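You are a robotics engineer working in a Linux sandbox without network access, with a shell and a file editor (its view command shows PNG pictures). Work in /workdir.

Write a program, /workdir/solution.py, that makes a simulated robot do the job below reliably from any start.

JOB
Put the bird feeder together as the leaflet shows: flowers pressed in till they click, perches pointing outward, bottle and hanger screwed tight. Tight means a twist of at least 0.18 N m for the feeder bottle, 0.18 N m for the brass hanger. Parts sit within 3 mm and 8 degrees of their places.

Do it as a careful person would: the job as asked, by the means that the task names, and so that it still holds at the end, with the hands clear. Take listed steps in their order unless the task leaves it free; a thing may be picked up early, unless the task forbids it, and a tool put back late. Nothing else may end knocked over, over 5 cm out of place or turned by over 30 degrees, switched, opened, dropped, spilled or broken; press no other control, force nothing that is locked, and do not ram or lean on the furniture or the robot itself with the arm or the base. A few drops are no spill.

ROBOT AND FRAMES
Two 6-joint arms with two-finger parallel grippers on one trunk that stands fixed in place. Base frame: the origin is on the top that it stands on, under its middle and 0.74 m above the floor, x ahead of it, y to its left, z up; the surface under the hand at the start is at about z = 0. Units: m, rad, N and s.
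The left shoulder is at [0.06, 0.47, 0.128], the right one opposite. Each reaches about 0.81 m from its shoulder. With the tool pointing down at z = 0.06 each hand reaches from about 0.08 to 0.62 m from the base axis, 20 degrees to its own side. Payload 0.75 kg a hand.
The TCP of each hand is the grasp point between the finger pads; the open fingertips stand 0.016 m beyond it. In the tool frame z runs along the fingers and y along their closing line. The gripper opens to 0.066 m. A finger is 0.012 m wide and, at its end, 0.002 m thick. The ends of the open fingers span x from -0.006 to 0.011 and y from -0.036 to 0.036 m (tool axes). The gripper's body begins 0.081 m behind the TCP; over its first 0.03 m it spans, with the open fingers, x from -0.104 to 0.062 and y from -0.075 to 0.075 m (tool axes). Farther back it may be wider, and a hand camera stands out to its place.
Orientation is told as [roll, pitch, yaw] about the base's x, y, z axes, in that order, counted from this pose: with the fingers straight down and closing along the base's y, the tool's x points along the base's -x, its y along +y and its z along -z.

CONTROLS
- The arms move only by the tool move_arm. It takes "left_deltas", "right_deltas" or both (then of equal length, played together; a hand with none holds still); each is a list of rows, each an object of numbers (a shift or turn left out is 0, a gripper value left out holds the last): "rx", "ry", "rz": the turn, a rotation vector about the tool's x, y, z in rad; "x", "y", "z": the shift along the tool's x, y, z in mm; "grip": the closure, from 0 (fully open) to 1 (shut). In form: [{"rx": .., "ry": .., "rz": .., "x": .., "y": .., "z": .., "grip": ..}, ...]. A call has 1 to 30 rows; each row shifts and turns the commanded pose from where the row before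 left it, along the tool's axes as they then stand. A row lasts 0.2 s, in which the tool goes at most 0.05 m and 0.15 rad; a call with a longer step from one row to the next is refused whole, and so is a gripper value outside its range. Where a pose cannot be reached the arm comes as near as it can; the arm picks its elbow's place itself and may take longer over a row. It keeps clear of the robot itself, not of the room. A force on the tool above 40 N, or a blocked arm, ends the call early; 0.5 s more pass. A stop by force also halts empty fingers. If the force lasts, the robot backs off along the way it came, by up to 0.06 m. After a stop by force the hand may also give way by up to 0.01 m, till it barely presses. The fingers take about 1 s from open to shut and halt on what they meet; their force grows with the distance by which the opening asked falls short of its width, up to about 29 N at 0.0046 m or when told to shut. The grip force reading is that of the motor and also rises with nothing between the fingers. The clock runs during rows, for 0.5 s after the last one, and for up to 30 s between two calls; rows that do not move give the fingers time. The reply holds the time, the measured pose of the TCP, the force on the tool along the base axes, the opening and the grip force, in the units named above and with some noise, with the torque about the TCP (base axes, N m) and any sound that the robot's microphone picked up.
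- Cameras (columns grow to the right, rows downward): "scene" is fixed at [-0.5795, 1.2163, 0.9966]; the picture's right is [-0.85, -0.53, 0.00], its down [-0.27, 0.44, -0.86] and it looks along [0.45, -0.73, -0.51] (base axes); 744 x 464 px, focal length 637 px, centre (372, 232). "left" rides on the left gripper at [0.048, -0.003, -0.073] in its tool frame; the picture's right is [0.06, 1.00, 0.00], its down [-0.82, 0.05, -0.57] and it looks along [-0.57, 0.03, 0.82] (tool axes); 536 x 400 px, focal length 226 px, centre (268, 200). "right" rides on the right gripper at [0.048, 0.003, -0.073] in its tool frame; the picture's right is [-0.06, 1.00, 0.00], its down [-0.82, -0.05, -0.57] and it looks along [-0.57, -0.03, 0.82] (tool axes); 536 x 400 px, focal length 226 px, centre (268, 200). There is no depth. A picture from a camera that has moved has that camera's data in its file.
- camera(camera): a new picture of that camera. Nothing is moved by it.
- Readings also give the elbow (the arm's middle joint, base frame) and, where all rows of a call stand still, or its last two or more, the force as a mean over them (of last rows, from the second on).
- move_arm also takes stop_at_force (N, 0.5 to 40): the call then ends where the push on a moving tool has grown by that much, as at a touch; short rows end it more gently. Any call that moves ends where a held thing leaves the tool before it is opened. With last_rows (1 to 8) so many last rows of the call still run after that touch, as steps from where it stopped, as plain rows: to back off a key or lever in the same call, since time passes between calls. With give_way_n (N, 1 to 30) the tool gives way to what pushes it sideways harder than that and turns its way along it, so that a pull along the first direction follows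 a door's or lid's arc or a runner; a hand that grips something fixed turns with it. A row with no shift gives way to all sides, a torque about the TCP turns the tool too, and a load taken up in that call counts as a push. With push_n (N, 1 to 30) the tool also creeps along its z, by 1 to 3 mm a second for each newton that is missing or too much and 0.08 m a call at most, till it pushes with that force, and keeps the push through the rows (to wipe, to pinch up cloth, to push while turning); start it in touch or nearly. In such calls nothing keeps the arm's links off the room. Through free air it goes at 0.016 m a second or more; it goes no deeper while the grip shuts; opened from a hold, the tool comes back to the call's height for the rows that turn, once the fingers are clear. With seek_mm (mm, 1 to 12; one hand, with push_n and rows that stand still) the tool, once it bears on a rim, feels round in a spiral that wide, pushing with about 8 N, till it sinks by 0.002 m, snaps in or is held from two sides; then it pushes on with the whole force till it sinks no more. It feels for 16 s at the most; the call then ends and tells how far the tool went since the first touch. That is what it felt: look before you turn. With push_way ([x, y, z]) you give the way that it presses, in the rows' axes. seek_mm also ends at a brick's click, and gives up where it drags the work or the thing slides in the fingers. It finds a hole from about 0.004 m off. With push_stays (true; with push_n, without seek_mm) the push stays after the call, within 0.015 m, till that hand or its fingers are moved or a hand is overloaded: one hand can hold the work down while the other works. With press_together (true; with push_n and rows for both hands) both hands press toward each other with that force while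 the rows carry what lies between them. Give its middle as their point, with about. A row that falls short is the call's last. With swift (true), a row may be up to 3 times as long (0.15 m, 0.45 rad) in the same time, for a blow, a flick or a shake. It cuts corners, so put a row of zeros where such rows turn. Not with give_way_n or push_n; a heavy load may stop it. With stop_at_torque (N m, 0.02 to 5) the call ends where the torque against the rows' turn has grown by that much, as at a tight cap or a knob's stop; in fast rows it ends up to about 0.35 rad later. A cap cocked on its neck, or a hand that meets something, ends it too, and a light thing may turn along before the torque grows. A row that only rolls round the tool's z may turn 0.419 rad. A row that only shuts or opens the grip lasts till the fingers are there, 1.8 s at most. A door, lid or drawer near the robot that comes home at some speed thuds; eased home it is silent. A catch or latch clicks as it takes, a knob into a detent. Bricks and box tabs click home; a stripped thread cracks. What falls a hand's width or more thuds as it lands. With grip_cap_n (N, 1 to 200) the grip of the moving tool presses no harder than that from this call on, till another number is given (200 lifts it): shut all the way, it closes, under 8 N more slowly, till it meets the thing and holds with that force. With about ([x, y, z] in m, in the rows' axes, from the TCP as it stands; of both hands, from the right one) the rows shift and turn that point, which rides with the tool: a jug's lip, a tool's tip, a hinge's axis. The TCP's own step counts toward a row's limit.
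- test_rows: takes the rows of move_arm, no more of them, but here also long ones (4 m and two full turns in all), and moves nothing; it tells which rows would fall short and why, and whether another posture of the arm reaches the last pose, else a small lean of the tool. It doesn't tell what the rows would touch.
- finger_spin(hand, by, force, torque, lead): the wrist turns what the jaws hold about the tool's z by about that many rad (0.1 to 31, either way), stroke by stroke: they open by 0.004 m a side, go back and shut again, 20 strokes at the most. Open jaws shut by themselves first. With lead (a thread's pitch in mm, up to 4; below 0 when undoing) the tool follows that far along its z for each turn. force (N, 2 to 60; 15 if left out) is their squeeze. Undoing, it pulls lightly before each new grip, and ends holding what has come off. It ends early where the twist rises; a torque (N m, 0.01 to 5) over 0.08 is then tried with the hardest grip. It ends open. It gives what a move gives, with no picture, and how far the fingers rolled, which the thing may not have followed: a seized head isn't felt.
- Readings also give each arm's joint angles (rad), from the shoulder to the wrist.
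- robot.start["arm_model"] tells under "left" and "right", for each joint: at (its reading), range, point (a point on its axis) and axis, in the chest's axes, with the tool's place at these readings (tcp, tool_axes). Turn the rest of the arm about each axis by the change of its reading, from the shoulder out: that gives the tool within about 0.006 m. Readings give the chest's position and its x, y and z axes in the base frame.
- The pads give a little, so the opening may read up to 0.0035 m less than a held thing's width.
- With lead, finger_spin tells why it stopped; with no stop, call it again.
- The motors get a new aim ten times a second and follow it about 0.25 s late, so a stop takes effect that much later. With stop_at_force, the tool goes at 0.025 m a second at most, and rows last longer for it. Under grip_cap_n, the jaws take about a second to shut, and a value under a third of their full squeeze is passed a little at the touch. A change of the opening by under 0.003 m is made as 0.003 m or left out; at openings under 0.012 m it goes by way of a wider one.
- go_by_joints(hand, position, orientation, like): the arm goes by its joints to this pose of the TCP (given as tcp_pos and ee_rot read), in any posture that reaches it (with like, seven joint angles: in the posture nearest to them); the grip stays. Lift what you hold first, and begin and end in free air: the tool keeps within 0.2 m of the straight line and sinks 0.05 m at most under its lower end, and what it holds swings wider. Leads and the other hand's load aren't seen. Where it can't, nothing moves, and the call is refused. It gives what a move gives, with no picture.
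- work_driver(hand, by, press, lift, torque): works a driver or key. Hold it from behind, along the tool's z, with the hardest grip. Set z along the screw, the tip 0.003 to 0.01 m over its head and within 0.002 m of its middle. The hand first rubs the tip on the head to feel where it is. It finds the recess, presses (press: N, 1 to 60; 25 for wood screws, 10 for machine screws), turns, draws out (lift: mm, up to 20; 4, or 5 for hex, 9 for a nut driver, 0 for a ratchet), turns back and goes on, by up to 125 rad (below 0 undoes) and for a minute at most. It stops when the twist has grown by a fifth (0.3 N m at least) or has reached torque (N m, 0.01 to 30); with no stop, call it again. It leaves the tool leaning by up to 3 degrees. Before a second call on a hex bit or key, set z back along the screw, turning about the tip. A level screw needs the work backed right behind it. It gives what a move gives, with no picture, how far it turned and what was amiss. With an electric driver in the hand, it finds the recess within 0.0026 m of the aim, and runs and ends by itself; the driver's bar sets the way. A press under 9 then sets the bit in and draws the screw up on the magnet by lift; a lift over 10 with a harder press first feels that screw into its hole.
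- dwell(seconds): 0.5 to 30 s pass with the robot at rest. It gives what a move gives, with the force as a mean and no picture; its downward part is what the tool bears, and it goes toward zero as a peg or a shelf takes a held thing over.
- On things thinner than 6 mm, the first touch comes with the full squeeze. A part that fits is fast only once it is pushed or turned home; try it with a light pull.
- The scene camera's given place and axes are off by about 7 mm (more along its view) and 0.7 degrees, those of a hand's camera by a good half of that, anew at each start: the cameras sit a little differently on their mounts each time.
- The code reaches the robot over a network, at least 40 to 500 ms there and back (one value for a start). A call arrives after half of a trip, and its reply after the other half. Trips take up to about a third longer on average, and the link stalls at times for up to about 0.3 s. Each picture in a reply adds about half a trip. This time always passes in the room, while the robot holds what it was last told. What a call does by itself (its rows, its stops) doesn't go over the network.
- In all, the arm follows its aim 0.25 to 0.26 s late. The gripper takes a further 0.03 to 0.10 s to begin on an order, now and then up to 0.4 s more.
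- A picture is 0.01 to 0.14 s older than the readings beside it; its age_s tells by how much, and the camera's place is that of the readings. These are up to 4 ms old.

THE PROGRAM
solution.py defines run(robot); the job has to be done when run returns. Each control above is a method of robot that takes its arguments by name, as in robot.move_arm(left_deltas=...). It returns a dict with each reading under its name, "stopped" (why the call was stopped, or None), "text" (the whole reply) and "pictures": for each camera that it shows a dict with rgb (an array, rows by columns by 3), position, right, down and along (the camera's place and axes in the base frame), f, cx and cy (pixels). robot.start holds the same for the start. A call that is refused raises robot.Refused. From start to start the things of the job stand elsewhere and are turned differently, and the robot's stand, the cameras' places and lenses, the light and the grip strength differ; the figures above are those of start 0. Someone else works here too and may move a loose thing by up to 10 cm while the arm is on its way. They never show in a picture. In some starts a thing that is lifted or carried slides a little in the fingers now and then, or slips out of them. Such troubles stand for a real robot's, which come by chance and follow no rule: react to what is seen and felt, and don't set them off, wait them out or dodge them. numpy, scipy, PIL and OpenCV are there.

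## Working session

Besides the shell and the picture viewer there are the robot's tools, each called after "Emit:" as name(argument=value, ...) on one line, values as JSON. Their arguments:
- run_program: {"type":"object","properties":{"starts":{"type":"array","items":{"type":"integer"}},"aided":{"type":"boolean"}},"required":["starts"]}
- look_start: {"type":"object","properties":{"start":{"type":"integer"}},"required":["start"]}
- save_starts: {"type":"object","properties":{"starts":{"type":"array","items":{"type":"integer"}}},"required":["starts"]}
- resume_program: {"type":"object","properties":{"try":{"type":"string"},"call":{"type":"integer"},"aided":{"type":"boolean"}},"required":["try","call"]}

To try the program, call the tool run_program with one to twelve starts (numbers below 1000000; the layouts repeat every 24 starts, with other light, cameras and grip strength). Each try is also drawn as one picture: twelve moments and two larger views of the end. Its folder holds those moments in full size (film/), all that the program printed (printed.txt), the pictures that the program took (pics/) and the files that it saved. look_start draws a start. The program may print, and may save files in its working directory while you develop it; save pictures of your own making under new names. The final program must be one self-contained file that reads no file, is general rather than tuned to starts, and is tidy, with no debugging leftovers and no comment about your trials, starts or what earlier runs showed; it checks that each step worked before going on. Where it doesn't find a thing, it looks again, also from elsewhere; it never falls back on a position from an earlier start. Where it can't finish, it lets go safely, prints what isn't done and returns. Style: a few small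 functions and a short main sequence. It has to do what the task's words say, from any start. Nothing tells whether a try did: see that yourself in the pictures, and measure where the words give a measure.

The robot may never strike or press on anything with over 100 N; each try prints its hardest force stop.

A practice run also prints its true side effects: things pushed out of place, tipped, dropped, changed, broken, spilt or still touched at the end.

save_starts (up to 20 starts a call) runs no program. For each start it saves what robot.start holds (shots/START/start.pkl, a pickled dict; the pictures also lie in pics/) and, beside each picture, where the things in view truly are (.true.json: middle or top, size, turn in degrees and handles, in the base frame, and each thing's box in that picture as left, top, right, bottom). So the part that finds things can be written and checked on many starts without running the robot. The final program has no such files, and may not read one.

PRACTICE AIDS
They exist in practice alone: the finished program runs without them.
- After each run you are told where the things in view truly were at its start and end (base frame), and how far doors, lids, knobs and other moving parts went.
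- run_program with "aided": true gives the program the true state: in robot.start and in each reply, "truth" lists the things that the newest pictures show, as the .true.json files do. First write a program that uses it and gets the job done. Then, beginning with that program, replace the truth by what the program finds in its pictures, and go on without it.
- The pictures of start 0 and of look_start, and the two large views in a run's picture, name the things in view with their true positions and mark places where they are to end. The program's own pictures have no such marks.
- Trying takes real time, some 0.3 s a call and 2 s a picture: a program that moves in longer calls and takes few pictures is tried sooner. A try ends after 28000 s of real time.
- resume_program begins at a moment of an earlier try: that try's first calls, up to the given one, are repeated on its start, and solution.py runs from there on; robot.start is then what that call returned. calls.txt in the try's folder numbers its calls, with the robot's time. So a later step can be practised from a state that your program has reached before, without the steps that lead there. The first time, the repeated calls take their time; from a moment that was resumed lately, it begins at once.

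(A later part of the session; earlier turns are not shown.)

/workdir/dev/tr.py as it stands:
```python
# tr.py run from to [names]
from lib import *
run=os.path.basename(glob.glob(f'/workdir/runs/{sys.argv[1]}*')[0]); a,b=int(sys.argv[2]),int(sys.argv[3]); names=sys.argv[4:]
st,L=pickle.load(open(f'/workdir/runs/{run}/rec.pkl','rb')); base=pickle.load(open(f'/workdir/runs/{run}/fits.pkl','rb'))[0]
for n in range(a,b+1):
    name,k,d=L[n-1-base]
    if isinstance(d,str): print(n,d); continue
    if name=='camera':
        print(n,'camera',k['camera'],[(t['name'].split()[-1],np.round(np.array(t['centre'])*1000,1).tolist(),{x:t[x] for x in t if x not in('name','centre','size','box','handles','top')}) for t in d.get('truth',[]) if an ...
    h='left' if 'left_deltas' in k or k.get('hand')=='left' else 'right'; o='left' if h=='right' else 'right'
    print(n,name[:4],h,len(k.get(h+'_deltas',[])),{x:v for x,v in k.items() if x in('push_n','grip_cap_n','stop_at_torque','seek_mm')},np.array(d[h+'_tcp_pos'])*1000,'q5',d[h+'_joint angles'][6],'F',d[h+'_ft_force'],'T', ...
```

```bash
cd /workdir/dev; python show.py 029_start109 703 716 r=130 n=2 f=0 && cp /workdir/v.png /workdir/v1.png; python show.py 029_start108 674 684 711 727 r=130 n=2 f=0; python tr.py 029_start109 700 720
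```

```text
700 move right 2 {'grip_cap_n': 200} [ 408.5 -458.3   17.9] q5 -2.623 F [6.5, 0.0, 0.4] T [-0.14, 0.36, 0.02] op 0.0251 | [301.3 467.3 302.4] [-0.4, -0.4, -0.7] 0.0
701 move right 6 {} [ 409.6 -458.7   31.6] q5 -2.63 F [-7.8, 0.0, -3.9] T [0.03, -0.42, 0.04] op 0.0251 | [301.3 467.3 302.4] [0.0, 0.2, 0.2] 0.0
702 move right 22 {} [242.2 -61.4 218.7] q5 -2.786 F [0.0, -0.2, -0.5] T [-0.15, 0.15, 0.04] op 0.0251 | [301.3 467.3 302.4] [-0.1, 0.1, -0.6] 0.0
703 camera right []
704 move right 7 {} [261.9 -39.2 210.7] q5 -2.848 F [0.1, -1.8, -2.2] T [0.07, 0.02, -0.01] op 0.0251 | [301.3 467.3 302.4] [0.4, -0.4, -0.4] 0.02
705 move right 4 {} [261.9 -39.6 211. ] q5 -2.848 F [-3.2, -8.3, -7.0] T [0.23, -0.01, 0.05] op 0.0251 | [301.3 467.3 302.4] [0.6, -0.6, 0.5] 0.0
706 move right 4 {} [261.  -40.  211.2] q5 -2.85 F [-1.3, -1.8, -0.9] T [-0.33, 0.21, -0.02] op 0.0251 | [301.3 467.3 302.4] [1.2, 1.3, -0.3] 0.02
707 move right 4 {} [260.3 -39.4 211.3] q5 -2.85 F [1.4, 2.5, 1.4] T [-0.32, 0.21, 0.04] op 0.0251 | [301.3 467.3 302.4] [-0.1, 0.0, 0.3] -0.02
708 move right 2 {} [260.5 -38.6 210.1] q5 -2.85 F [9.8, 22.7, 8.8] T [-0.22, 0.19, -0.02] op 0.0251 | [301.3 467.3 302.4] [0.1, 0.3, 0.4] -0.01
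709 move right 2 {} [260.9 -38.6 209.2] q5 -2.85 F [8.9, 21.1, 7.8] T [-0.37, 0.21, -0.03] op 0.0251 | [301.3 467.3 302.4] [0.1, 1.2, -0.4] -0.01
710 move right 2 {} [260.6 -39.1 205.6] q5 -2.85 F [9.8, 24.0, 8.3] T [-0.35, 0.24, 0.0] op 0.0251 | [301.3 467.3 302.4] [0.6, -0.6, 0.1] 0.02
711 move right 2 {} [260.7 -39.1 205.1] q5 -2.85 F [10.7, 22.4, 9.9] T [-0.37, 0.27, -0.02] op 0.0251 | [301.3 467.3 302.4] [0.6, 0.3, -0.8] 0.0
712 move right 2 {} [260.7 -38.9 205.1] q5 -2.85 F [8.6, 20.4, 9.5] T [-0.38, 0.25, -0.03] op 0.0251 | [301.3 467.3 302.4] [-0.4, -0.3, -0.6] 0.0
713 move right 3 {} [260.9 -39.  204.5] q5 -2.85 F [1.1, 0.7, 13.4] T [-0.34, 0.35, -0.01] op 0.0251 | [301.3 467.3 302.4] [0.4, 0.0, 0.0] 0.01
714 move right 30 {} [258.2 -40.1 197.4] q5 1.379 F [-6.8, -14.9, -0.8] T [0.37, 0.09, 0.09] op 0.0232 | [301.3 467.3 302.4] [0.5, -0.7, -0.3] 0.0
715 move right 11 {} [260.1 -39.7 196.8] q5 2.796 F [-6.9, -18.0, -3.6] T [0.42, 0.1, 0.08] op 0.0232 | [301.3 467.3 302.4] [0.8, 0.3, -0.5] -0.03
716 camera right []
717 move right 30 {} [ 404.2 -221.1  239.3] q5 0.283 F [19.0, 15.7, 3.2] T [0.1, -0.09, -0.01] op 0.0232 | [301.3 467.3 302.4] [0.0, 0.4, 0.0] 0.0
718 move right 30 {} [ 416.1 -440.8  234.9] q5 -2.41 F [18.4, 3.6, 3.6] T [-0.08, 0.39, -0.07] op 0.0232 | [301.3 467.3 302.4] [0.2, -0.3, -0.6] -0.01
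719 move right 14 {} [ 414.3 -473.7  195.2] q5 -2.672 F [-12.2, -1.5, -8.9] T [0.02, -0.54, -0.03] op 0.02 | [301.3 467.4 302.4] [0.0, 0.1, 0.0] -0.04
720 move right 2 {'grip_cap_n': 200} [ 414.4 -474.4  195.9] q5 -2.679 F [-9.1, -2.2, -3.9] T [-0.09, -0.29, -0.01] op 0.0308 | [301.3 467.3 302.4] [-0.9, -0.3, -0.7] -0.01
```

View /workdir/v1.png

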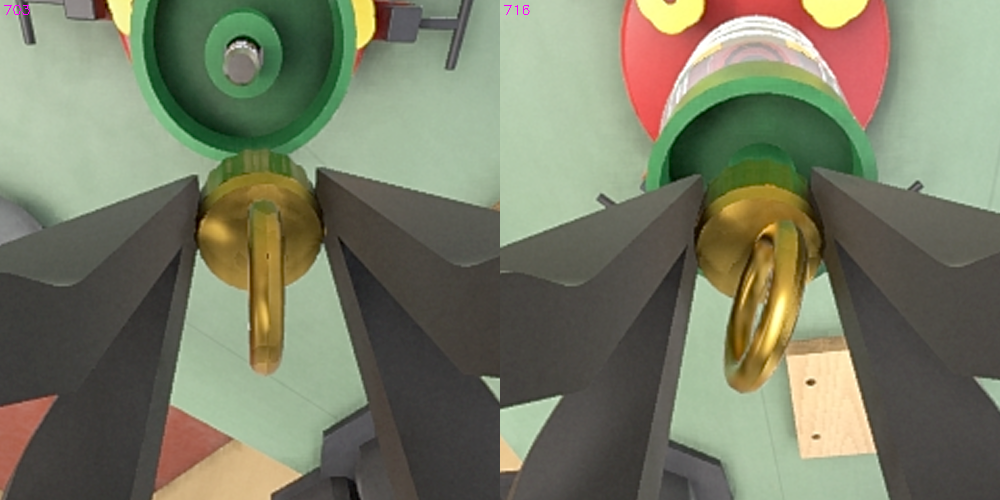

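View /workdir/v.png

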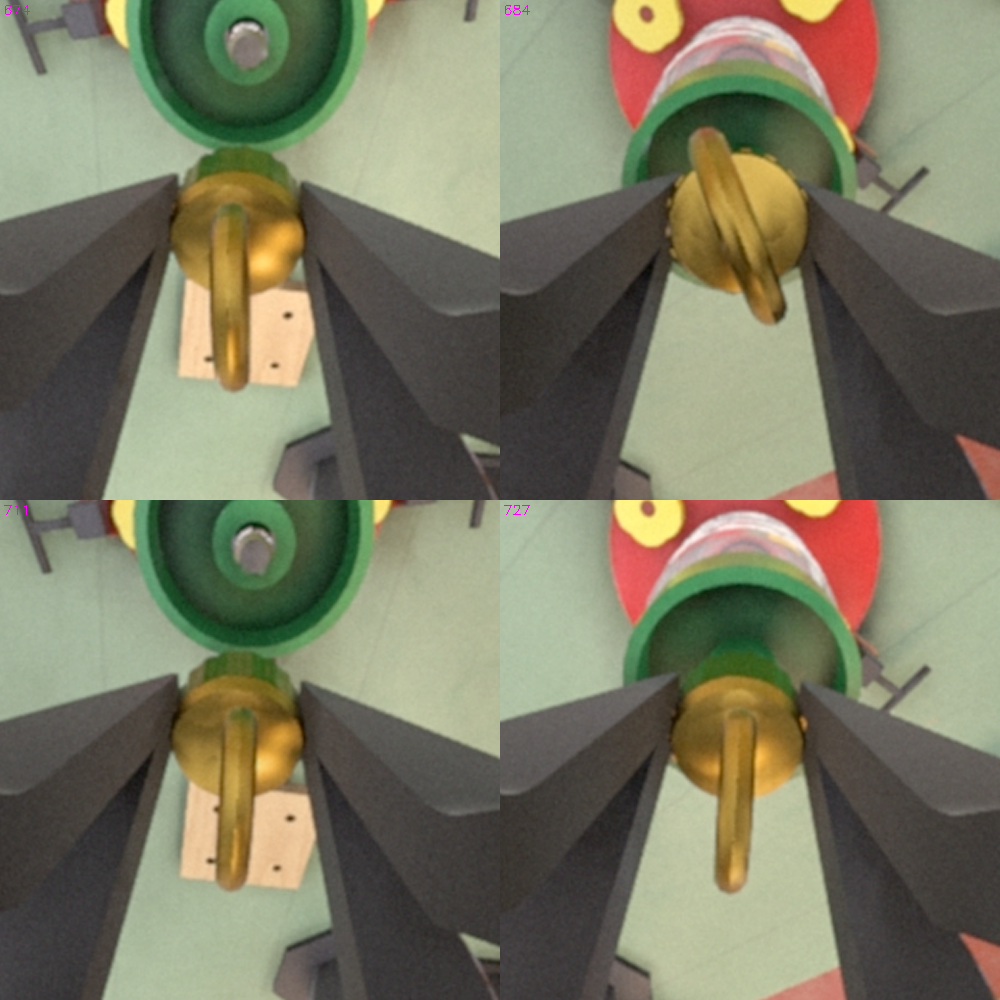

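```bash
cd /workdir; sed -n '/CHECKPOINT seal0/,$p' runs/029_start113/out.txt | head -70 | cut -c1-200
```

```text
#403 CHECKPOINT seal0 403
#405 plan seal [418.22 356.42   7.4 ] 1 left tilts 1 0 0 [248.62  22.38  24.91]
#413 pick seal left miss [ 0.04 -0.37 -1.87] q 0.74 open 0.0471 6.8
#413 close 0 0
#417 held seal [ 0.09 -0.97 -0.7 ] [-0.01 -0.08  1.  ] q 0.81 169 169 open 0.0471
#417 dish [ 0.35  0.39 -0.08] [0.19 0.19 0.11] 0.68 298
#418 lined [0.09 0.27 0.03]
#432 lower [ 2.13 -0.66  0.03] [-0.8, -0.8, 10.2] 0
#434 held seal [  0.69  -0.33 -11.3 ] [-2.   19.68  0.68] q 0.68 22 135 open 0.0462
#434 over [-0.42 -0.17 10.97] [ 1.99 19.64 -0.44]
#437 held seal [ 0.03  0.05 -0.31] [-0.07  0.37 -0.59] q 0.71 140 145 open 0.0462
#437 dish [ 0.04  0.17 -0.22] [ 0.24 -0.1   0.3 ] 0.61 253
#438 lined [ 0.44 -0.1  -0.24]
#447 lower [ 1.41 -0.62 10.29] [0.3, 3.2, 14.0] 0
#450 lower [ 4.62  0.56 10.27] [-0.4, 0.3, 13.4] 0.004
#453 lower [9.46 2.4  9.53] [1.1, 1.7, 11.6] 0.006
#455 held seal [-0.65  0.21 -1.86] [ 0.75 34.31 -2.3 ] q 0.82 6 114 open 0.0459
#455 over [12.69  2.79 13.12] [-0.48 32.23  1.02]
#458 held seal [ 0.02  0.27 -0.33] [ 0.01  0.32 -0.61] q 0.66 103 140 open 0.0459
#458 dish [ 0.24 -0.09 -0.47] [ 0.31 -0.33 -0.3 ] 0.38 148
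#467 lined [1.17 0.7  2.4 ]
#469 lower [ 2.79  1.03 26.63] [-0.4, 0.3, 10.5] 0
#472 lower [ 5.38  1.26 24.68] [-0.8, 1.9, 11.1] 0.004
#475 lower [ 9.15  2.21 23.27] [2.2, -1.7, 10.1] 0.006
#478 held seal [ 0.26 -0.11 -0.4 ] [-0.01  0.11 -0.12] q 0.64 105 139 open 0.0459
#478 SETBACK the dish is not where it was
#481 held seal [ 0.4  -0.03  3.43] [-0.   -0.16  0.26] q 0.28 37 40 open 0.0459
#483 put [-2.3  -0.56 10.  ] [-4.0, 0.1, 14.0]
#492 plan seal [419.67 350.95   7.26] 0 left tilts 0 0 0 [247.79  24.32  24.98]
#499 pick seal left miss [ 0.57 -0.52 -0.47] q 0.73 open 0.0462 6.9
#499 close 0 0
#504 held seal [-0.79 -0.96  0.91] [-0.01  0.22  0.05] q 0.71 146 151 open 0.0459
#504 dish [ 0.56  0.51 -0.36] [-0.07 -0.04  0.08] 0.64 274
#506 lined [-0.12  0.28  0.91]
#521 lower [-2.96 -0.75  0.82] [0.8, 0.4, 11.4] 0
#523 held seal [-1.24 -0.3  -4.77] [-0.04 -0.04  0.26] q 0.28 56 52 open 0.0462
#523 over [-1.5  -0.3   4.86] [ 0.17  0.65 -0.01]
#526 in place seal [-1.75 -0.31 13.69] [ 0.08 -3.55  0.4 ] 0.61 127 colour 0.76 dish 0.65
#530 in place seal [-1.15 -0.04 10.53] [0.01 0.99 0.12] 0.65 84 colour 0.86 dish 0.7
#533 in place seal [-1.94 -0.26 12.87] [ 1.04 -1.71 -1.21] 0.68 101 colour 0.79 dish 0.68
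#537 in place seal [-1.17 -0.27 10.23] [-0.52 -0.81 -1.29] 0.68 98 colour 0.85 dish 0.69
#537 SETBACK a seal did not stay in its place
#573 plan seal [249.37  24.15  31.68] 1 right tilts 1 0 0 [248.09  23.23  24.84]
#576 SETBACK the seal is not where it was
#639 plan seal [248.86  22.15  30.92] 0 right tilts 0 0 0 [247.9   23.86  24.44]
#644 SETBACK the seal is not where it was
#662 dragged seal [250.27  22.29  59.73] [0.02 0.06 0.  ] left
#662 SETBACK the seal cannot be gripped where it lies
#675 plan seal [250.28  28.63  30.69] 1 left tilts 1 0 0 [248.69  26.21  24.69]
#680 SETBACK the seal is not where it was
#714 plan seal [250.27  28.63  30.79] 1 right tilts 1 1 0 [248.93  26.01  24.9 ]
#717 SETBACK the seal is not where it was
#783 plan seal [249.81  28.92  31.09] 1 left tilts 1 0 0 [248.65  26.29  25.03]
#787 SETBACK the seal is not where it was
#940 TROUBLE no seal is to be found
```

```bash
cd /workdir; for r in runs/029_* runs/027_*; do echo $r; sed -n '/CHECKPOINT seal0/,/CHECKPOINT bottle0/p' $r/out.txt | grep "pick\|held\| over \|lower\|in place" | cut -c1-150 | head -9; done
```

```text
runs/029_start108
#457 pick seal left miss [-1.04 -0.27 -1.02] q 0.8 open 0.0473 7.7
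#460 held seal [ 0.1  -0.31  0.14] [ 0.02  0.09 -0.93] q 0.79 205 203 open 0.0473
#472 lower [-0.22 -0.89  0.5 ] [-1.6, 1.8, 4.8] 0
#474 held seal [ 0.66 -0.04 -0.34] [ 0.06 -0.08  0.33] q 0.52 135 136 open 0.0476
#474 over [-0.09 -1.05  1.02] [-0.41 -0.71 -0.56]
#477 in place seal [-0.54 -0.43  0.88] [ 0.19 -0.76  0.36] 0.45 103 colour 0.66 dish 0.56
runs/029_start109
#517 pick seal left miss [-2.22 -0.43 -0.29] q 0.73 open 0.0462 6.5
#521 held seal [ 0.84 -0.18 -0.02] [ 0.    0.08 -0.26] q 0.74 194 193 open 0.0462
#538 lower [-0.49 -0.42  1.03] [1.8, -3.8, 5.9] 0
#540 held seal [-0.01  0.03  0.35] [-0.01 -0.09 -0.92] q 0.49 128 131 open 0.0462
#540 over [-0.7  0.7  1.2] [-0.32 -0.04  1.01]
#543 in place seal [-0.37  0.38  0.23] [-0.07 -0.48  1.05] 0.51 113 colour 0.68 dish 0.57
runs/029_start110
#413 pick seal left miss [-0.19 -0.7  -0.51] q 0.78 open 0.0474 8.5
#416 held seal [0.35 0.15 0.24] [-0.01  0.   -0.78] q 0.77 164 166 open 0.0474
#431 lower [-0.43  0.1   0.81] [0.5, -2.5, 6.3] 0
#433 held seal [-0.15  0.24 -0.4 ] [-0.16  0.   -0.4 ] q 0.49 105 110 open 0.0477
#433 over [-0.1   0.17  1.3 ] [0.17 0.11 0.67]
#436 in place seal [-0.78  0.52  0.11] [-0.08 -1.01  0.74] 0.49 101 colour 0.66 dish 0.65
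runs/029_start111
#409 pick seal left miss [ 0.29 -0.33 -1.25] q 0.76 open 0.0476 6.8
#413 held seal [0.52 0.09 0.27] [-0.08 -0.1   0.44] q 0.75 164 166 open 0.0476
#425 lower [-0.46  0.28  0.28] [2.4, -5.2, 6.8] 0
#427 held seal [-0.31 -0.27  1.44] [-0.88 -5.07 -1.81] q 0.4 74 86 open 0.0476
#427 over [ 0.16 -0.39 -0.98] [ 1.15 -5.04  1.47]
#430 in place seal [-0.68 -0.2   0.35] [-0.16 -2.06  0.44] 0.45 93 colour 0.62 dish 0.68
runs/029_start112
#444 pick seal left miss [-0.91 -0.89 -0.7 ] q 0.77 open 0.0459 7.3
#448 held seal [ 0.06 -0.08  0.29] [-0.02  0.13  1.2 ] q 0.8 169 175 open 0.0459
#460 lower [-0.34 -0.27  0.99] [2.3, -6.0, 7.0] 0
#462 held seal [-0.05 -0.01  0.22] [-0.09 -0.06 -0.04] q 0.45 95 104 open 0.0459
#462 over [ 0.02 -0.04  0.47] [-0.03 -0.08 -0.34]
#465 in place seal [0.04 0.1  0.71] [ 0.25 -0.93  1.26] 0.48 97 colour 0.69 dish 0.57
runs/029_start113
#413 pick seal left miss [ 0.04 -0.37 -1.87] q 0.74 open 0.0471 6.8
#417 held seal [ 0.09 -0.97 -0.7 ] [-0.01 -0.08  1.  ] q 0.81 169 169 open 0.0471
#432 lower [ 2.13 -0.66  0.03] [-0.8, -0.8, 10.2] 0
#434 held seal [  0.69  -0.33 -11.3 ] [-2.   19.68  0.68] q 0.68 22 135 open 0.0462
#434 over [-0.42 -0.17 10.97] [ 1.99 19.64 -0.44]
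#437 held seal [ 0.03  0.05 -0.31] [-0.07  0.37 -0.59] q 0.71 140 145 open 0.0462
#447 lower [ 1.41 -0.62 10.29] [0.3, 3.2, 14.0] 0
#450 lower [ 4.62  0.56 10.27] [-0.4, 0.3, 13.4] 0.004
#453 lower [9.46 2.4  9.53] [1.1, 1.7, 11.6] 0.006
runs/029_start114
runs/029_start115
#475 pick seal left miss [-0.62 -0.62 -0.97] q 0.76 open 0.0475 6.4
#478 held seal [ 1.06 -0.07  0.16] [-0.13  0.23 -0.52] q 0.74 163 165 open 0.0475
#491 lower [ 0.07 -0.74  0.01] [1.7, -4.0, 5.9] 0
#493 held seal [-0.01 -0.02  0.3 ] [-0.5  -3.25 -1.02] q 0.52 103 119 open 0.0475
#493 over [ 0.16 -0.93  2.07] [-0.63 -2.81  2.13]
#496 in place seal [-0.17 -0.94  0.09] [ 0.24 -2.    1.57] 0.53 113 colour 0.6 dish 0.57
runs/029_start116
#447 pick seal left miss [-0.16 -1.1  -0.75] q 0.75 open 0.0473 7.7
#451 held seal [ 0.06 -0.35  1.06] [-0.03 -0.08  0.09] q 0.81 205 204 open 0.0473
#465 lower [-0.42 -0.14  0.71] [1.2, -2.7, 5.5] 0
#467 held seal [-0.08  0.01  0.29] [ 0.01 -0.03  2.32] q 0.52 131 127 open 0.0473
#467 over [0.09 0.45 0.91] [ 0.24 -0.18 -2.01]
#470 in place seal [0.11 0.32 0.25] [-0.02 -1.01  0.75] 0.47 105 colour 0.69 dish 0.54
runs/029_start117
#797 pick seal left miss [ 0.66 -0.29 -1.08] q 0.72 open 0.0474 7.7
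#800 held seal [ 0.05  0.38 -0.  ] [ 0.09  0.11 -0.11] q 0.78 181 180 open 0.0474
#814 lower [-0.53  0.47  0.65] [0.1, -1.3, 6.0] 0
#816 held seal [ 0.09  0.01 -0.06] [ 0.04 -0.25  1.11] q 0.45 105 115 open 0.0474
#816 over [-0.69 -0.09  0.64] [ 0.5  -0.09 -1.17]
#819 in place seal [-0.6  -0.31  0.75] [ 0.41 -2.3  -1.87] 0.53 118 colour 0.68 dish 0.63
runs/029_start118
#394 pick seal left miss [-0.98 -0.23 -1.32] q 0.76 open 0.047 7.0
#397 held seal [ 0.42 -0.15 -0.13] [-0.03  0.07 -0.18] q 0.8 187 188 open 0.047
#411 lower [0.4  0.03 0.62] [-0.4, 0.5, 6.1] 0
#413 held seal [-0.05 -0.07 -0.91] [ 0.08 -0.16  0.51] q 0.47 111 105 open 0.047
#413 over [0.02 0.74 1.11] [-0.29  0.23 -0.77]
#416 in place seal [0.38 0.71 0.37] [ 0.05 -0.62  0.21] 0.5 104 colour 0.65 dish 0.67
runs/029_start119
#448 pick seal left miss [-1.88 -0.52  0.59] q 0.77 open 0.0464 7.5
#452 held seal [ 0.26 -0.09  0.27] [ 0.03  0.07 -1.12] q 0.79 196 195 open 0.0464
#466 lower [ 0.64 -0.08 -0.7 ] [1.8, -3.9, 7.5] 0
#468 held seal [-0.03  0.12 -0.55] [ 0.06 -0.15 -3.52] q 0.41 103 98 open 0.0461
#468 over [0.01 0.52 0.57] [-0.07 -0.23  2.94]
#471 in place seal [0.08 0.66 0.36] [-0.06 -0.78  0.29] 0.47 104 colour 0.65 dish 0.7
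runs/027_start100
#454 pick seal left miss [-1.44  0.3  -0.23] q 0.81 open 0.0476 6.7
#457 held seal [1.06 0.34 0.02] [-0.   -0.03  1.86] q 0.76 168 171 open 0.0476
#470 lower [-0.21  0.46  0.56] [0.4, 0.1, 6.0] 0
#472 held seal [ 0.12 -0.09 -0.27] [-0.02 -0.12  0.84] q 0.48 105 105 open 0.0476
#472 over [ 0.14 -0.58  0.62] [-0.32 -0.04 -0.73]
#475 in place seal [ 0.1  -0.58  0.59] [-0.08 -0.91 -0.85] 0.51 107 colour 0.66 dish 0.67
runs/027_start101
#473 pick seal left miss [ 0.07 -0.03 -0.8 ] q 0.76 open 0.0464 5.4
#476 held seal [-0.27  0.28  0.36] [0.07 0.12 0.41] q 0.8 193 191 open 0.0464
#492 lower [ 0.82  0.59 -0.88] [0.1, -0.7, 7.3] 0
#494 held seal [ 0.44 -0.07 -0.8 ] [-0.03 -0.04 -0.96] q 0.49 115 109 open 0.046
#494 over [0.09 0.29 0.2 ] [ 0.13 -0.11  0.63]
#497 in place seal [0.38 0.38 0.36] [-0.09 -0.6   1.36] 0.44 98 colour 0.65 dish 0.63
runs/027_start102
#433 pick seal left miss [-0.47 -0.65 -0.47] q 0.72 open 0.0475 6.9
#436 held seal [-0.28  0.54  0.34] [ 0.01  0.11 -0.16] q 0.76 179 178 open 0.0473
#449 lower [-0.64 -0.35  0.99] [0.9, -3.5, 6.2] 0
#451 held seal [-0.07  0.04  0.26] [ 0.03 -0.12  0.3 ] q 0.44 104 99 open 0.0473
#451 over [-0.35 -0.16  0.55] [ 0.02  0.   -0.31]
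#454 in place seal [-0.28 -0.2   0.42] [ 0.21 -1.05 -1.09] 0.45 95 colour 0.67 dish 0.68
runs/027_start103
#425 pick seal left miss [0.29 0.13 0.95] q 0.83 open 0.0473 6.6
#429 held seal [-0.3   0.19  0.7 ] [-0.08 -0.08  0.94] q 0.63 141 140 open 0.0473
#443 lower [-0.38 -0.03  0.42] [0.8, -6.0, 8.8] 0
#445 held seal [-0.32  0.03  1.54] [ 0.5  -5.92 -0.98] q 0.46 88 100 open 0.0473
#445 over [ 0.62 -0.22 -1.03] [-0.17 -6.18  0.84]
#448 in place seal [-0.01 -0.21  0.46] [ 0.06 -0.87 -1.1 ] 0.45 96 colour 0.7 dish 0.61
runs/027_start104
#420 pick seal right miss [ 0.52 -0.42  0.14] q 0.76 open 0.0476 6.6
#423 held seal [-0.99 -0.06 -0.38] [0.02 0.07 0.38] q 0.72 150 152 open 0.0476
#439 lower [ 0.03 -0.56  0.86] [2.4, 4.3, 8.9] 0
#441 held seal [-0.31 -0.28  1.29] [-0.24 -5.82 -1.1 ] q 0.47 86 98 open 0.0476
#441 over [-0.25 -0.51 -0.52] [ 0.4  -5.34  1.4 ]
#444 in place seal [-0.56 -0.5   0.65] [-0.09 -0.83  2.18] 0.48 100 colour 0.68 dish 0.62
runs/027_start105
#430 pick seal left miss [ 0.63 -0.37 -1.22] q 0.76 open 0.0467 5.6
#433 held seal [0.56 0.49 0.41] [-0.05 -0.02  0.13] q 0.77 177 177 open 0.0467
#451 lower [-1.22 -0.64  0.56] [0.9, -2.0, 7.6] 0
#453 held seal [-0.04  0.   -0.29] [-0.16 -0.18  0.11] q 0.47 108 109 open 0.0467
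#453 over [-0.66 -1.15  0.93] [ 0.06  0.02 -0.8 ]
#456 in place seal [-0.26 -0.66  0.28] [ 0.34 -0.75 -0.37] 0.48 98 colour 0.65 dish 0.54
runs/027_start106
#407 pick seal left miss [-0.65 -1.6   1.21] q 0.75 open 0.0473 8.1
#410 held seal [-0.31 -0.59  0.11] [ 0.05 -0.06 -0.4 ] q 0.77 175 173 open 0.0473
#424 pick seal left miss [-1.33 -0.23 -0.3 ] q 0.77 open 0.0473 7.3
#427 held seal [ 0.22 -0.48  0.29] [-0.02  0.01  1.65] q 0.78 173 173 open 0.0473
#442 lower [-0.09 -0.22 -0.19] [-1.7, 4.7, 7.3] 0
#444 held seal [ 0.01 -0.01 -0.28] [-0.02 -0.16  0.16] q 0.43 97 93 open 0.0473
#444 over [-0.33  0.25  0.3 ] [-0.36 -0.23 -0.23]
#447 in place seal [-0.22  0.29  0.17] [ 0.24 -0.4  -1.14] 0.47 96 colour 0.65 dish 0.68
runs/027_start107
#389 pick seal left miss [-1.02  0.41 -0.8 ] q 0.81 open 0.0467 4.6
#392 held seal [ 0.23 -0.    0.47] [0.03 0.13 0.48] q 0.78 191 192 open 0.0467
#407 lower [-0.47 -1.17  0.33] [2.0, -2.9, 8.1] 0
#409 held seal [ 0.08 -0.09  0.03] [ 0.03 -0.11  2.42] q 0.45 110 117 open 0.0466
#409 over [-0.65 -0.04  0.95] [ 0.38 -0.07 -2.58]
#412 in place seal [-0.53 -0.12  0.64] [ 0.28 -0.92 -1.17] 0.47 103 colour 0.66 dish 0.64
runs/027_start96
#475 pick seal left miss [-0.16 -0.05 -0.33] q 0.78 open 0.0475 7.5
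#478 held seal [ 0.6  -0.12  0.57] [ 0.02 -0.05  1.71] q 0.68 155 156 open 0.0475
#491 lower [-1.08 -0.06  0.04] [1.3, -3.1, 6.7] 0
#493 held seal [ 0.1  -0.06 -0.24] [ 0.   -0.09  3.02] q 0.49 112 113 open 0.0475
#493 over [-0.32  0.07  0.94] [ 0.46  0.17 -3.24]
#496 in place seal [-0.07  0.47  0.39] [-0.11 -0.67  0.36] 0.47 95 colour 0.68 dish 0.62
runs/027_start97
#409 pick seal left miss [-0.58 -1.23 -0.95] q 0.75 open 0.0473 6.3
#412 held seal [-0.04 -0.47  0.41] [ 0.03  0.07 -0.1 ] q 0.75 197 196 open 0.0469
#426 lower [-0.56  0.1   0.29] [1.8, -5.5, 6.0] 0
#428 held seal [-0.04 -0.01  0.18] [-0.05 -0.14 -0.59] q 0.44 112 115 open 0.0469
#428 over [-0.11  0.71  0.46] [ 0.36 -0.26  0.69]
#431 in place seal [-0.01  0.67  0.34] [-0.01 -0.49  0.59] 0.48 110 colour 0.65 dish 0.67
runs/027_start98
#575 pick seal left miss [-1.13 -0.21 -0.3 ] q 0.78 open 0.0466 4.7
#578 held seal [-0.28 -0.39  0.15] [-0.02  0.08  0.09] q 0.76 197 200 open 0.0466
#591 lower [0.3  0.55 0.23] [0.3, -0.7, 7.8] 0
#593 held seal [-0.1  -0.01 -0.03] [-0.01 -0.08  1.13] q 0.5 131 112 open 0.0466
#593 over [ 0.73 -0.35  0.41] [ 0.13 -0.16 -0.93]
#596 in place seal [ 0.37 -0.2   0.27] [-0.07 -0.14  0.67] 0.57 131 colour 0.7 dish 0.64
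runs/027_start99
#419 pick seal left miss [-0.54  0.97 -0.04] q 0.72 open 0.0474 7.0
#424 held seal [-0.53 -0.9  -0.92] [ 0.08 -0.11 -0.24] q 0.76 180 184 open 0.0474
#438 pick seal left miss [-0.09 -0.13  0.81] q 0.76 open 0.0474 6.7
#441 held seal [-0.88 -0.92 -0.45] [ 0.02 -0.03 -1.46] q 0.79 185 182 open 0.0474
#458 lower [0.61 0.08 0.66] [0.0, 0.4, 4.8] 0
#460 held seal [-0.27 -0.04  0.51] [-0.09 -0.01  1.22] q 0.42 100 95 open 0.0474
#460 over [0.38 0.46 0.37] [-0.13 -0.51 -1.46]
#463 in place seal [0.21 0.39 0.33] [ 0.13 -0.74  0.16] 0.47 103 colour 0.67 dish 0.64
```

```bash
cd /workdir/dev; python show.py 029_start113 417 434 504 523 526 530 r=150 n=3 f=0; python tr.py 029_start113 417 434; python tr.py 029_start113 504 526
```

```text
417 camera left []
418 move left 6 {} [248.7  17.5  65.5] q5 -0.646 F [-3.3, 10.3, -4.5] T [-0.38, -0.23, -0.01] op 0.0471 | [ 302.7 -473.   300.3] [-1.7, -0.4, -0.4] 0.01
419 move left 2 {} [248.8  18.   63.1] q5 -0.646 F [-1.8, 2.2, 3.6] T [0.28, 0.0, 0.02] op 0.0471 | [ 302.7 -473.   300.3] [-0.5, -0.9, -0.5] -0.03
420 move left 2 {} [248.7  17.3  60.9] q5 -0.646 F [-0.8, -0.3, 5.0] T [0.46, 0.12, 0.03] op 0.0471 | [ 302.7 -473.   300.3] [-0.4, 0.3, -0.4] 0.02
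421 move left 2 {} [248.9  17.5  59.5] q5 -0.646 F [0.2, -2.8, 5.8] T [0.44, 0.06, 0.03] op 0.0471 | [ 302.7 -473.   300.3] [-0.6, -0.6, -0.3] 0.01
422 move left 2 {} [248.6  17.2  59. ] q5 -0.646 F [-0.5, -2.5, 8.5] T [0.52, 0.16, 0.03] op 0.0471 | [ 302.7 -473.   300.3] [-1.1, -0.3, 0.2] -0.02
423 move left 2 {} [248.1  16.6  57.7] q5 -0.646 F [0.2, -0.8, 9.6] T [0.58, 0.23, 0.02] op 0.0471 | [ 302.7 -473.   300.3] [0.2, -0.6, -0.5] 0.0
424 move left 2 {} [248.2  16.4  56.6] q5 -0.646 F [-1.7, -0.3, 8.4] T [0.52, 0.2, 0.0] op 0.0468 | [ 302.7 -473.   300.3] [0.0, -1.4, 0.3] -0.04
425 move left 2 {} [247.7  16.6  54.5] q5 -0.646 F [0.2, -2.3, 9.1] T [0.51, 0.2, 0.06] op 0.0468 | [ 302.7 -473.   300.3] [0.8, -0.9, -0.3] -0.03
426 move left 2 {} [247.2  16.7  51.5] q5 -0.646 F [-0.4, -1.2, 9.3] T [0.55, 0.2, 0.01] op 0.0468 | [ 302.7 -473.   300.3] [-0.3, 0.6, -0.3] 0.04
427 move left 2 {} [247.1  17.   50.5] q5 -0.644 F [0.1, -0.2, 11.1] T [0.54, 0.27, 0.05] op 0.0468 | [ 302.8 -473.   300.3] [-0.8, 0.3, -0.4] 0.01
428 move left 2 {} [247.2  16.7  48.5] q5 -0.642 F [-0.3, -3.5, 10.6] T [0.46, 0.27, 0.04] op 0.0468 | [ 302.8 -473.   300.3] [-1.1, -0.1, -0.3] 0.0
429 move left 2 {} [247.   16.4  47.8] q5 -0.642 F [0.0, -1.7, 11.2] T [0.48, 0.28, 0.1] op 0.0468 | [ 302.8 -473.   300.3] [-0.9, -0.5, 0.5] 0.0
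430 move left 2 {} [247.1  16.4  46.4] q5 -0.642 F [-0.1, -1.1, 11.0] T [0.5, 0.22, 0.08] op 0.0468 | [ 302.8 -473.   300.3] [-1.3, -0.4, 0.1] -0.02
431 move left 2 {} [247.1  16.3  43.5] q5 -0.641 F [0.3, -1.7, 10.6] T [0.45, 0.24, 0.08] op 0.0465 | [ 302.8 -473.   300.3] [-0.9, -0.8, -0.2] 0.0
432 move left 2 {} [247.1  16.1  41.5] q5 -0.641 F [-0.8, -0.8, 10.2] T [0.45, 0.26, 0.1] op 0.0462 | [ 302.9 -473.   300.3] [2.4, 0.2, 3.4] 0.02
433 move left 2 {} [247.1  16.1  41.4] q5 -0.641 F [-3.2, 5.6, -2.5] T [-0.41, -0.25, -0.07] op 0.0462 | [ 303.  -473.   300.4] [3.1, -0.3, 4.4] 0.0
434 camera left []
504 camera left []
505 move left 5 {} [246.4  20.3  66.2] q5 -2.281 F [2.8, -8.6, 0.6] T [0.12, 0.0, 0.01] op 0.0459 | [ 302.8 -473.1  300.3] [0.2, -0.4, -0.4] 0.03
506 move left 4 {} [246.   21.5  66.3] q5 -2.286 F [-0.7, 2.0, -2.7] T [-0.16, -0.15, -0.03] op 0.0459 | [ 302.8 -473.1  300.3] [0.4, 1.3, -0.6] -0.02
507 move left 2 {} [246.5  21.6  64.4] q5 -2.286 F [-0.7, -0.8, 5.1] T [0.28, 0.02, 0.01] op 0.0459 | [ 302.8 -473.1  300.3] [-0.4, -0.2, 0.1] 0.02
508 move left 2 {} [246.4  21.6  62.7] q5 -2.286 F [1.0, -1.9, 6.1] T [0.46, 0.09, 0.0] op 0.0459 | [ 302.8 -473.1  300.3] [0.0, 0.8, 0.2] -0.01
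509 move left 2 {} [246.4  21.4  60.5] q5 -2.286 F [0.0, 0.5, 5.4] T [0.49, 0.09, 0.0] op 0.0459 | [ 302.8 -473.1  300.3] [0.6, -0.6, 0.3] -0.02
510 move left 2 {} [246.4  21.5  59.4] q5 -2.286 F [0.1, 1.3, 6.7] T [0.4, 0.1, 0.05] op 0.0459 | [ 302.8 -473.1  300.3] [-0.8, 0.4, -0.1] 0.0
511 move left 2 {} [246.5  21.5  59. ] q5 -2.286 F [1.6, -0.9, 9.4] T [0.56, 0.21, 0.08] op 0.0459 | [ 302.8 -473.1  300.3] [-0.1, 0.9, 0.7] 0.0
512 move left 2 {} [246.8  21.4  58.2] q5 -2.286 F [0.2, -0.1, 10.7] T [0.55, 0.21, 0.08] op 0.0462 | [ 302.8 -473.1  300.3] [-0.5, 1.0, -0.3] 0.03
513 move left 2 {} [247.2  21.4  56.5] q5 -2.286 F [0.8, -0.2, 11.5] T [0.58, 0.2, 0.1] op 0.0462 | [ 302.8 -473.1  300.3] [0.0, -0.4, -0.2] -0.02
514 move left 2 {} [247.6  21.3  55.5] q5 -2.286 F [2.0, -1.3, 10.6] T [0.52, 0.25, 0.04] op 0.0462 | [ 302.8 -473.1  300.3] [-0.2, -0.1, -0.1] 0.01
515 move left 2 {} [247.8  21.6  54.7] q5 -2.286 F [0.7, 0.0, 11.2] T [0.55, 0.21, 0.08] op 0.0462 | [ 302.8 -473.1  300.3] [-0.7, 0.9, -0.2] 0.04
516 move left 2 {} [248.   22.2  49. ] q5 -2.286 F [1.7, -3.0, 9.8] T [0.49, 0.09, -0.01] op 0.0462 | [ 302.8 -473.2  300.3] [0.1, -0.6, 0.2] -0.02
517 move left 2 {} [247.9  22.3  48.3] q5 -2.286 F [1.1, -0.8, 12.2] T [0.52, 0.13, 0.01] op 0.0462 | [ 302.8 -473.1  300.3] [-0.2, 0.7, 0.3] -0.01
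518 move left 2 {} [248.1  22.1  47.3] q5 -2.286 F [0.7, 0.3, 12.3] T [0.53, 0.17, 0.06] op 0.0462 | [ 302.8 -473.1  300.3] [-0.3, 0.0, -0.6] -0.01
519 move left 2 {} [248.3  21.9  46.6] q5 -2.286 F [0.6, 1.0, 13.5] T [0.51, 0.25, 0.04] op 0.0462 | [ 302.8 -473.1  300.3] [0.1, -0.3, 0.3] -0.03
520 move left 2 {} [248.7  21.8  44.3] q5 -2.285 F [0.8, 0.8, 13.3] T [0.46, 0.21, 0.05] op 0.0462 | [ 302.8 -473.2  300.3] [-0.5, 0.5, 0.8] 0.01
521 move left 2 {} [248.6  21.8  42.3] q5 -2.285 F [0.8, 0.4, 11.4] T [0.46, 0.11, 0.01] op 0.0462 | [ 302.8 -473.2  300.3] [0.0, -0.7, 0.8] 0.01
522 move left 2 {} [248.6  21.8  42.1] q5 -2.285 F [0.5, -1.2, -1.2] T [-0.27, -0.21, -0.03] op 0.0462 | [ 302.8 -473.2  300.3] [0.1, -0.5, -0.2] 0.01
523 camera left []
524 move left 2 {'grip_cap_n': 200} [248.6  21.8  42.2] q5 -2.286 F [0.9, -2.8, -1.0] T [-0.12, -0.13, 0.0] op 0.0582 | [ 302.8 -473.2  300.3] [0.1, -0.5, 0.4] 0.03
525 move left 7 {} [248.8  21.9  80.1] q5 -2.288 F [-2.4, 5.9, -4.5] T [-0.3, -0.21, -0.02] op 0.0582 | [ 302.8 -473.1  300.3] [-1.0, -0.7, 0.0] -0.01
526 camera left []
```

View /workdir/v.png

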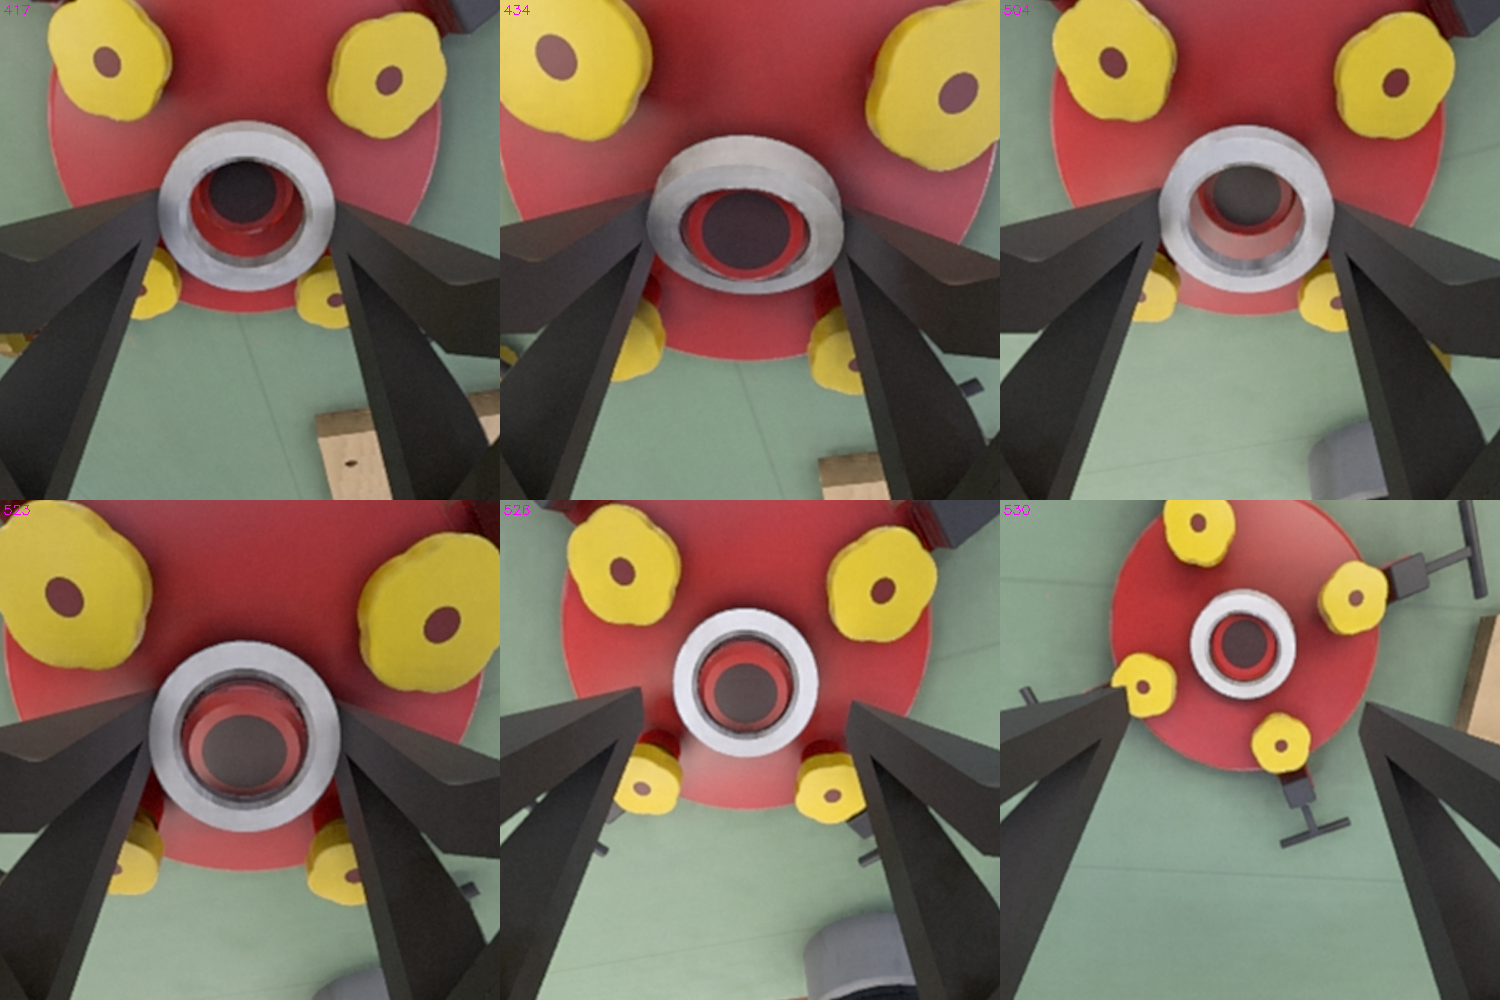

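```bash
cd /workdir; grep -v "held\| dish \[\|stroke\|regrip\|close\|lined\|bear" runs/029_start114/out.txt | cut -c1-170 | head -120; ls runs/029_start114 runs/029_start114/film
```

```text
#57 site [230. -20.   0.] ['flower', 'flower', 'perch']
#59 plan flower [310.65  13.76  12.36] 0 left tilts 15 15 0 [370.    70.01   0.  ]
#67 pick flower left miss [ 0.43 -0.3   0.3 ] q 0.62 open 0.0265 32.9
#72 put [-0.97 -0.62 -1.01] [3.1, -3.5, -0.4]
#74 site [230. -20.   0.] ['flower', 'perch']
#77 plan flower [241.52 -36.98  12.5 ] 0 right tilts 15 15 0 [ 160. -170.    0.]
#88 pick flower right miss [-1.34  0.48 -0.85] q 0.62 open 0.0263 33.3
#93 put [ 1.65 -0.16 -0.24] [0.2, 3.1, 3.1]
#95 site [230. -20.   0.] ['perch']
#100 plan perch [246.66 -87.59   7.5 ] 27 right tilts 12 12 4 [ 129.8  -216.97    2.29]
#106 pick perch right miss [-0.24 -1.09 -0.17] q 0.7 open 0.0148 33.4
#111 put [ 0.09 -0.73 -1.09] [1.2, -2.3, -3.1]
#113 site [230. -10.   0.] []
#125 pick dish right miss [0.34 0.68 1.12] q 0.85 open 0.0312 33.0
#131 put [ 0.95  1.28 -0.64] [4.8, 8.5, 5.1]
#133 site [230. -10.   0.] []
#137 CHECKPOINT flower0 137
#140 plan flower [181.82 384.42  12.4 ] 0 left tilts 15 15 2 [255.42  32.31  25.7 ]
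#147 pick flower left miss [-1.18 -0.48 -1.18] q 0.62 open 0.0263 33.0
#162    TEXT move_arm heard: snap
#162 lower [ 1.17 -0.52 -0.12] [2.9, -2.2, 15.9] 0
#166 in place flower [-0.07  0.01  0.81] [ 0.01 -0.01  0.23] 0.61 53 colour 0.92 dish 0.83
#166 CHECKPOINT flower1 166
#169 plan flower [ 161.67 -168.69   12.58] 0 right tilts 15 15 0 [205.53 -52.69  25.24]
#176 pick flower right miss [-1.45  0.14 -1.12] q 0.62 open 0.0265 32.6
#191    TEXT move_arm heard: snap
#191 lower [1.47 0.51 0.62] [1.1, 2.4, 13.8] 0
#195 in place flower [0.41 0.02 0.3 ] [-0.01  0.39 -0.02] 0.6 56 colour 0.89 dish 0.75
#195 CHECKPOINT flower2 195
#199 plan flower [457.59 241.85  12.44] 0 left tilts 15 15 0 [274.3  -36.46  26.1 ]
#206 pick flower left miss [-0.54 -0.45 -0.19] q 0.62 open 0.0263 33.5
#222 lower [-2.38  0.15  4.07] [0.5, -2.1, 15.3] 0
#223    TEXT move_arm heard: snap
#227 in place flower [-0.28 -0.07  1.  ] [ 0.03 -0.24 -0.78] 0.62 54 colour 0.94 dish 0.73
#227 CHECKPOINT flower3 227
#230 plan flower [370.32  69.64  12.53] 0 left tilts 15 15 0 [189.09  16.92  25.81]
#237 pick flower left miss [-0.54 -1.14 -0.14] q 0.61 open 0.0265 32.9
#256    TEXT move_arm heard: snap
#256 lower [ 0.24 -0.32  0.66] [0.9, -6.0, 13.0] 0
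#260 in place flower [-0.16 -0.03  1.18] [ 0.03 -0.09 -0.2 ] 0.61 52 colour 0.91 dish 0.76
#260 CHECKPOINT perch0 260
#268 plan perch [ 114.05 -225.86    6.08] 26 right tilts 26 0 3 [162.19  32.85   9.29]
#276 pick perch right miss [ 0.26 -0.57 -0.78] q 0.81 open 0.0148 32.9
#289 lower [ 1.19 -1.14  0.84] [2.4, 9.2, 10.3] 0
#291 over [-0.88 -0.39  0.06] [0.01 0.04 2.86]
#294 in place perch [-0.74 -0.22  1.4 ] [-0.08  0.03  2.26] 0.44 57 colour 0.52 dish 0.61
#294 CHECKPOINT perch1 294
#314 plan perch [ 299.1  -403.76    7.5 ] 26 right tilts 26 1 1 [296.28 -56.54  11.11]
#320 pick perch right miss [-0.23  1.39 -0.47] q 0.87 open 0.0148 33.4
#336 lower [-0.11  1.31  2.02] [2.8, 5.0, 14.2] 0
#338 over [-1.66  0.17  1.76] [-0.58  0.41 -0.8 ]
#341 in place perch [-0.62  0.31  1.35] [ 0.03  0.29 -1.24] 0.73 95 colour 0.76 dish 0.64
#341 CHECKPOINT perch2 341
#347 plan perch [ 475.22 -199.17    7.31] 25 right tilts 25 0 1 [271.8   56.12  10.03]
#353 pick perch right miss [0.78 1.47 0.2 ] q 0.85 open 0.0148 33.5
#369 lower [-0.43  0.03  1.45] [6.5, 15.7, 13.1] 0
#371 over [-1.47  0.25  1.65] [-0.07  0.24  0.92]
#374 in place perch [ 0.52 -0.15 -1.13] [0.51 1.2  0.07] 0.74 96 colour 0.69 dish 0.69
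#374 CHECKPOINT perch3 374
#404 plan perch [104.19  43.53   7.42] 26 right tilts 51 51 None [ 158.03 -224.8     1.49]
#409 SETBACK the perch is not where it was
#440 dragged perch [106.28  41.73  46.72] [-0.02  0.06  0.  ] left
#440 SETBACK there is no way to move the perch
#472 SETBACK the fingertips cannot get at a part
#479 SETBACK the fingertips cannot get at a part
#510 SETBACK the fingertips cannot get at a part
#518 SETBACK the fingertips cannot get at a part
#524 SETBACK the fingertips cannot get at a part
#533 SETBACK the fingertips cannot get at a part
#542 SETBACK the fingertips cannot get at a part
#573 SETBACK the fingertips cannot get at a part
#573 TROUBLE there were too many setbacks
runs/029_start114:
calls.txt
ck_flower0.pkl
ck_flower1.pkl
ck_flower2.pkl
ck_flower3.pkl
ck_perch0.pkl
ck_perch1.pkl
ck_perch2.pkl
ck_perch3.pkl
film
film.png
fits.pkl
out.txt
pics
printed.txt
rec.pkl
solution.py

runs/029_start114/film:
00_0s.png
01_43s.png
02_91s.png
03_124s.png
04_209s.png
05_293s.png
06_414s.png
07_570s.png
08_785s.png
09_918s.png
10_1084s.png
11_1213s.png
```

```bash
cd /workdir/dev; python show.py 029_start114 400 404 409 435 472 479 n=3; python tr.py 029_start114 430 442
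```

```text
430 move left 2 {} [106.  40.  54.] q5 1.721 F [0.3, -1.1, 5.7] T [0.4, 0.15, 0.01] op 0.0 | [ 302.6 -468.5  299.8] [1.3, 0.7, 0.7] -0.02
431 move left 2 {} [106.   39.4  53.1] q5 1.721 F [0.7, -3.1, 5.8] T [0.39, 0.16, 0.0] op 0.0 | [ 302.6 -468.5  299.8] [2.4, 1.9, 0.1] -0.06
432 move left 2 {} [106.1  39.4  50.9] q5 1.721 F [0.4, -3.1, 6.7] T [0.39, 0.12, 0.01] op 0.0 | [ 302.6 -468.5  299.8] [1.6, 0.9, 0.4] -0.07
433 move left 2 {} [106.1  40.   48.4] q5 1.721 F [1.1, -2.9, 6.3] T [0.36, 0.09, 0.01] op 0.0 | [ 302.6 -468.6  299.8] [1.5, 0.3, 0.4] 0.01
434 move left 2 {} [106.1  39.6  46.4] q5 1.721 F [0.6, -2.1, 6.5] T [0.41, 0.09, 0.05] op 0.0 | [ 302.5 -468.6  299.8] [1.4, 1.3, 0.7] -0.03
435 move left 2 {} [106.2  39.4  44.3] q5 1.721 F [0.6, -3.4, 6.2] T [0.43, 0.11, 0.02] op 0.0 | [ 302.5 -468.6  299.8] [1.8, 0.7, 0.8] -0.03
436 move left 2 {} [106.3  39.8  42.1] q5 1.721 F [0.7, -3.0, 6.4] T [0.41, 0.06, 0.0] op 0.0 | [ 302.5 -468.6  299.8] [2.1, 0.7, 0.6] -0.08
437 move left 2 {} [106.5  39.3  41.4] q5 1.721 F [-1.4, 1.3, 6.6] T [0.22, -0.03, 0.03] op 0.0 | [ 302.5 -468.6  299.8] [2.1, 0.9, 0.6] -0.04
438 move left 2 {} [106.5  39.3  41.2] q5 1.721 F [0.4, -0.7, 9.5] T [0.4, 0.0, -0.01] op 0.0 | [ 302.4 -468.7  299.7] [1.9, -0.1, 0.6] -0.07
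439 move left 9 {} [83.5 93.8 37.3] q5 1.758 F [2.6, -16.4, -3.0] T [0.43, 0.0, -0.12] op 0.0 | [ 302.3 -468.8  299.7] [1.5, 0.2, 0.3] -0.02
440 move left 6 {} [82.6 93.2 67. ] q5 1.756 F [-0.4, -7.5, -0.5] T [0.36, -0.01, -0.03] op 0.0 | [ 302.3 -468.8  299.7] [2.3, 1.0, 0.3] -0.07
441 move left 2 {'grip_cap_n': 200} [82.7 93.2 67.1] q5 1.756 F [0.6, -5.0, -0.1] T [0.26, -0.03, -0.05] op 0.0655 | [ 302.3 -468.8  299.8] [1.2, 0.8, -1.1] -0.07
442 move left 30 {} [186.8  12.5 139.5] q5 -1.833 F [-5.6, 16.7, -4.8] T [-0.43, -0.01, 0.03] op 0.0655 | [ 302.2 -468.8  299.8] [0.5, 0.6, 0.5] -0.02
```

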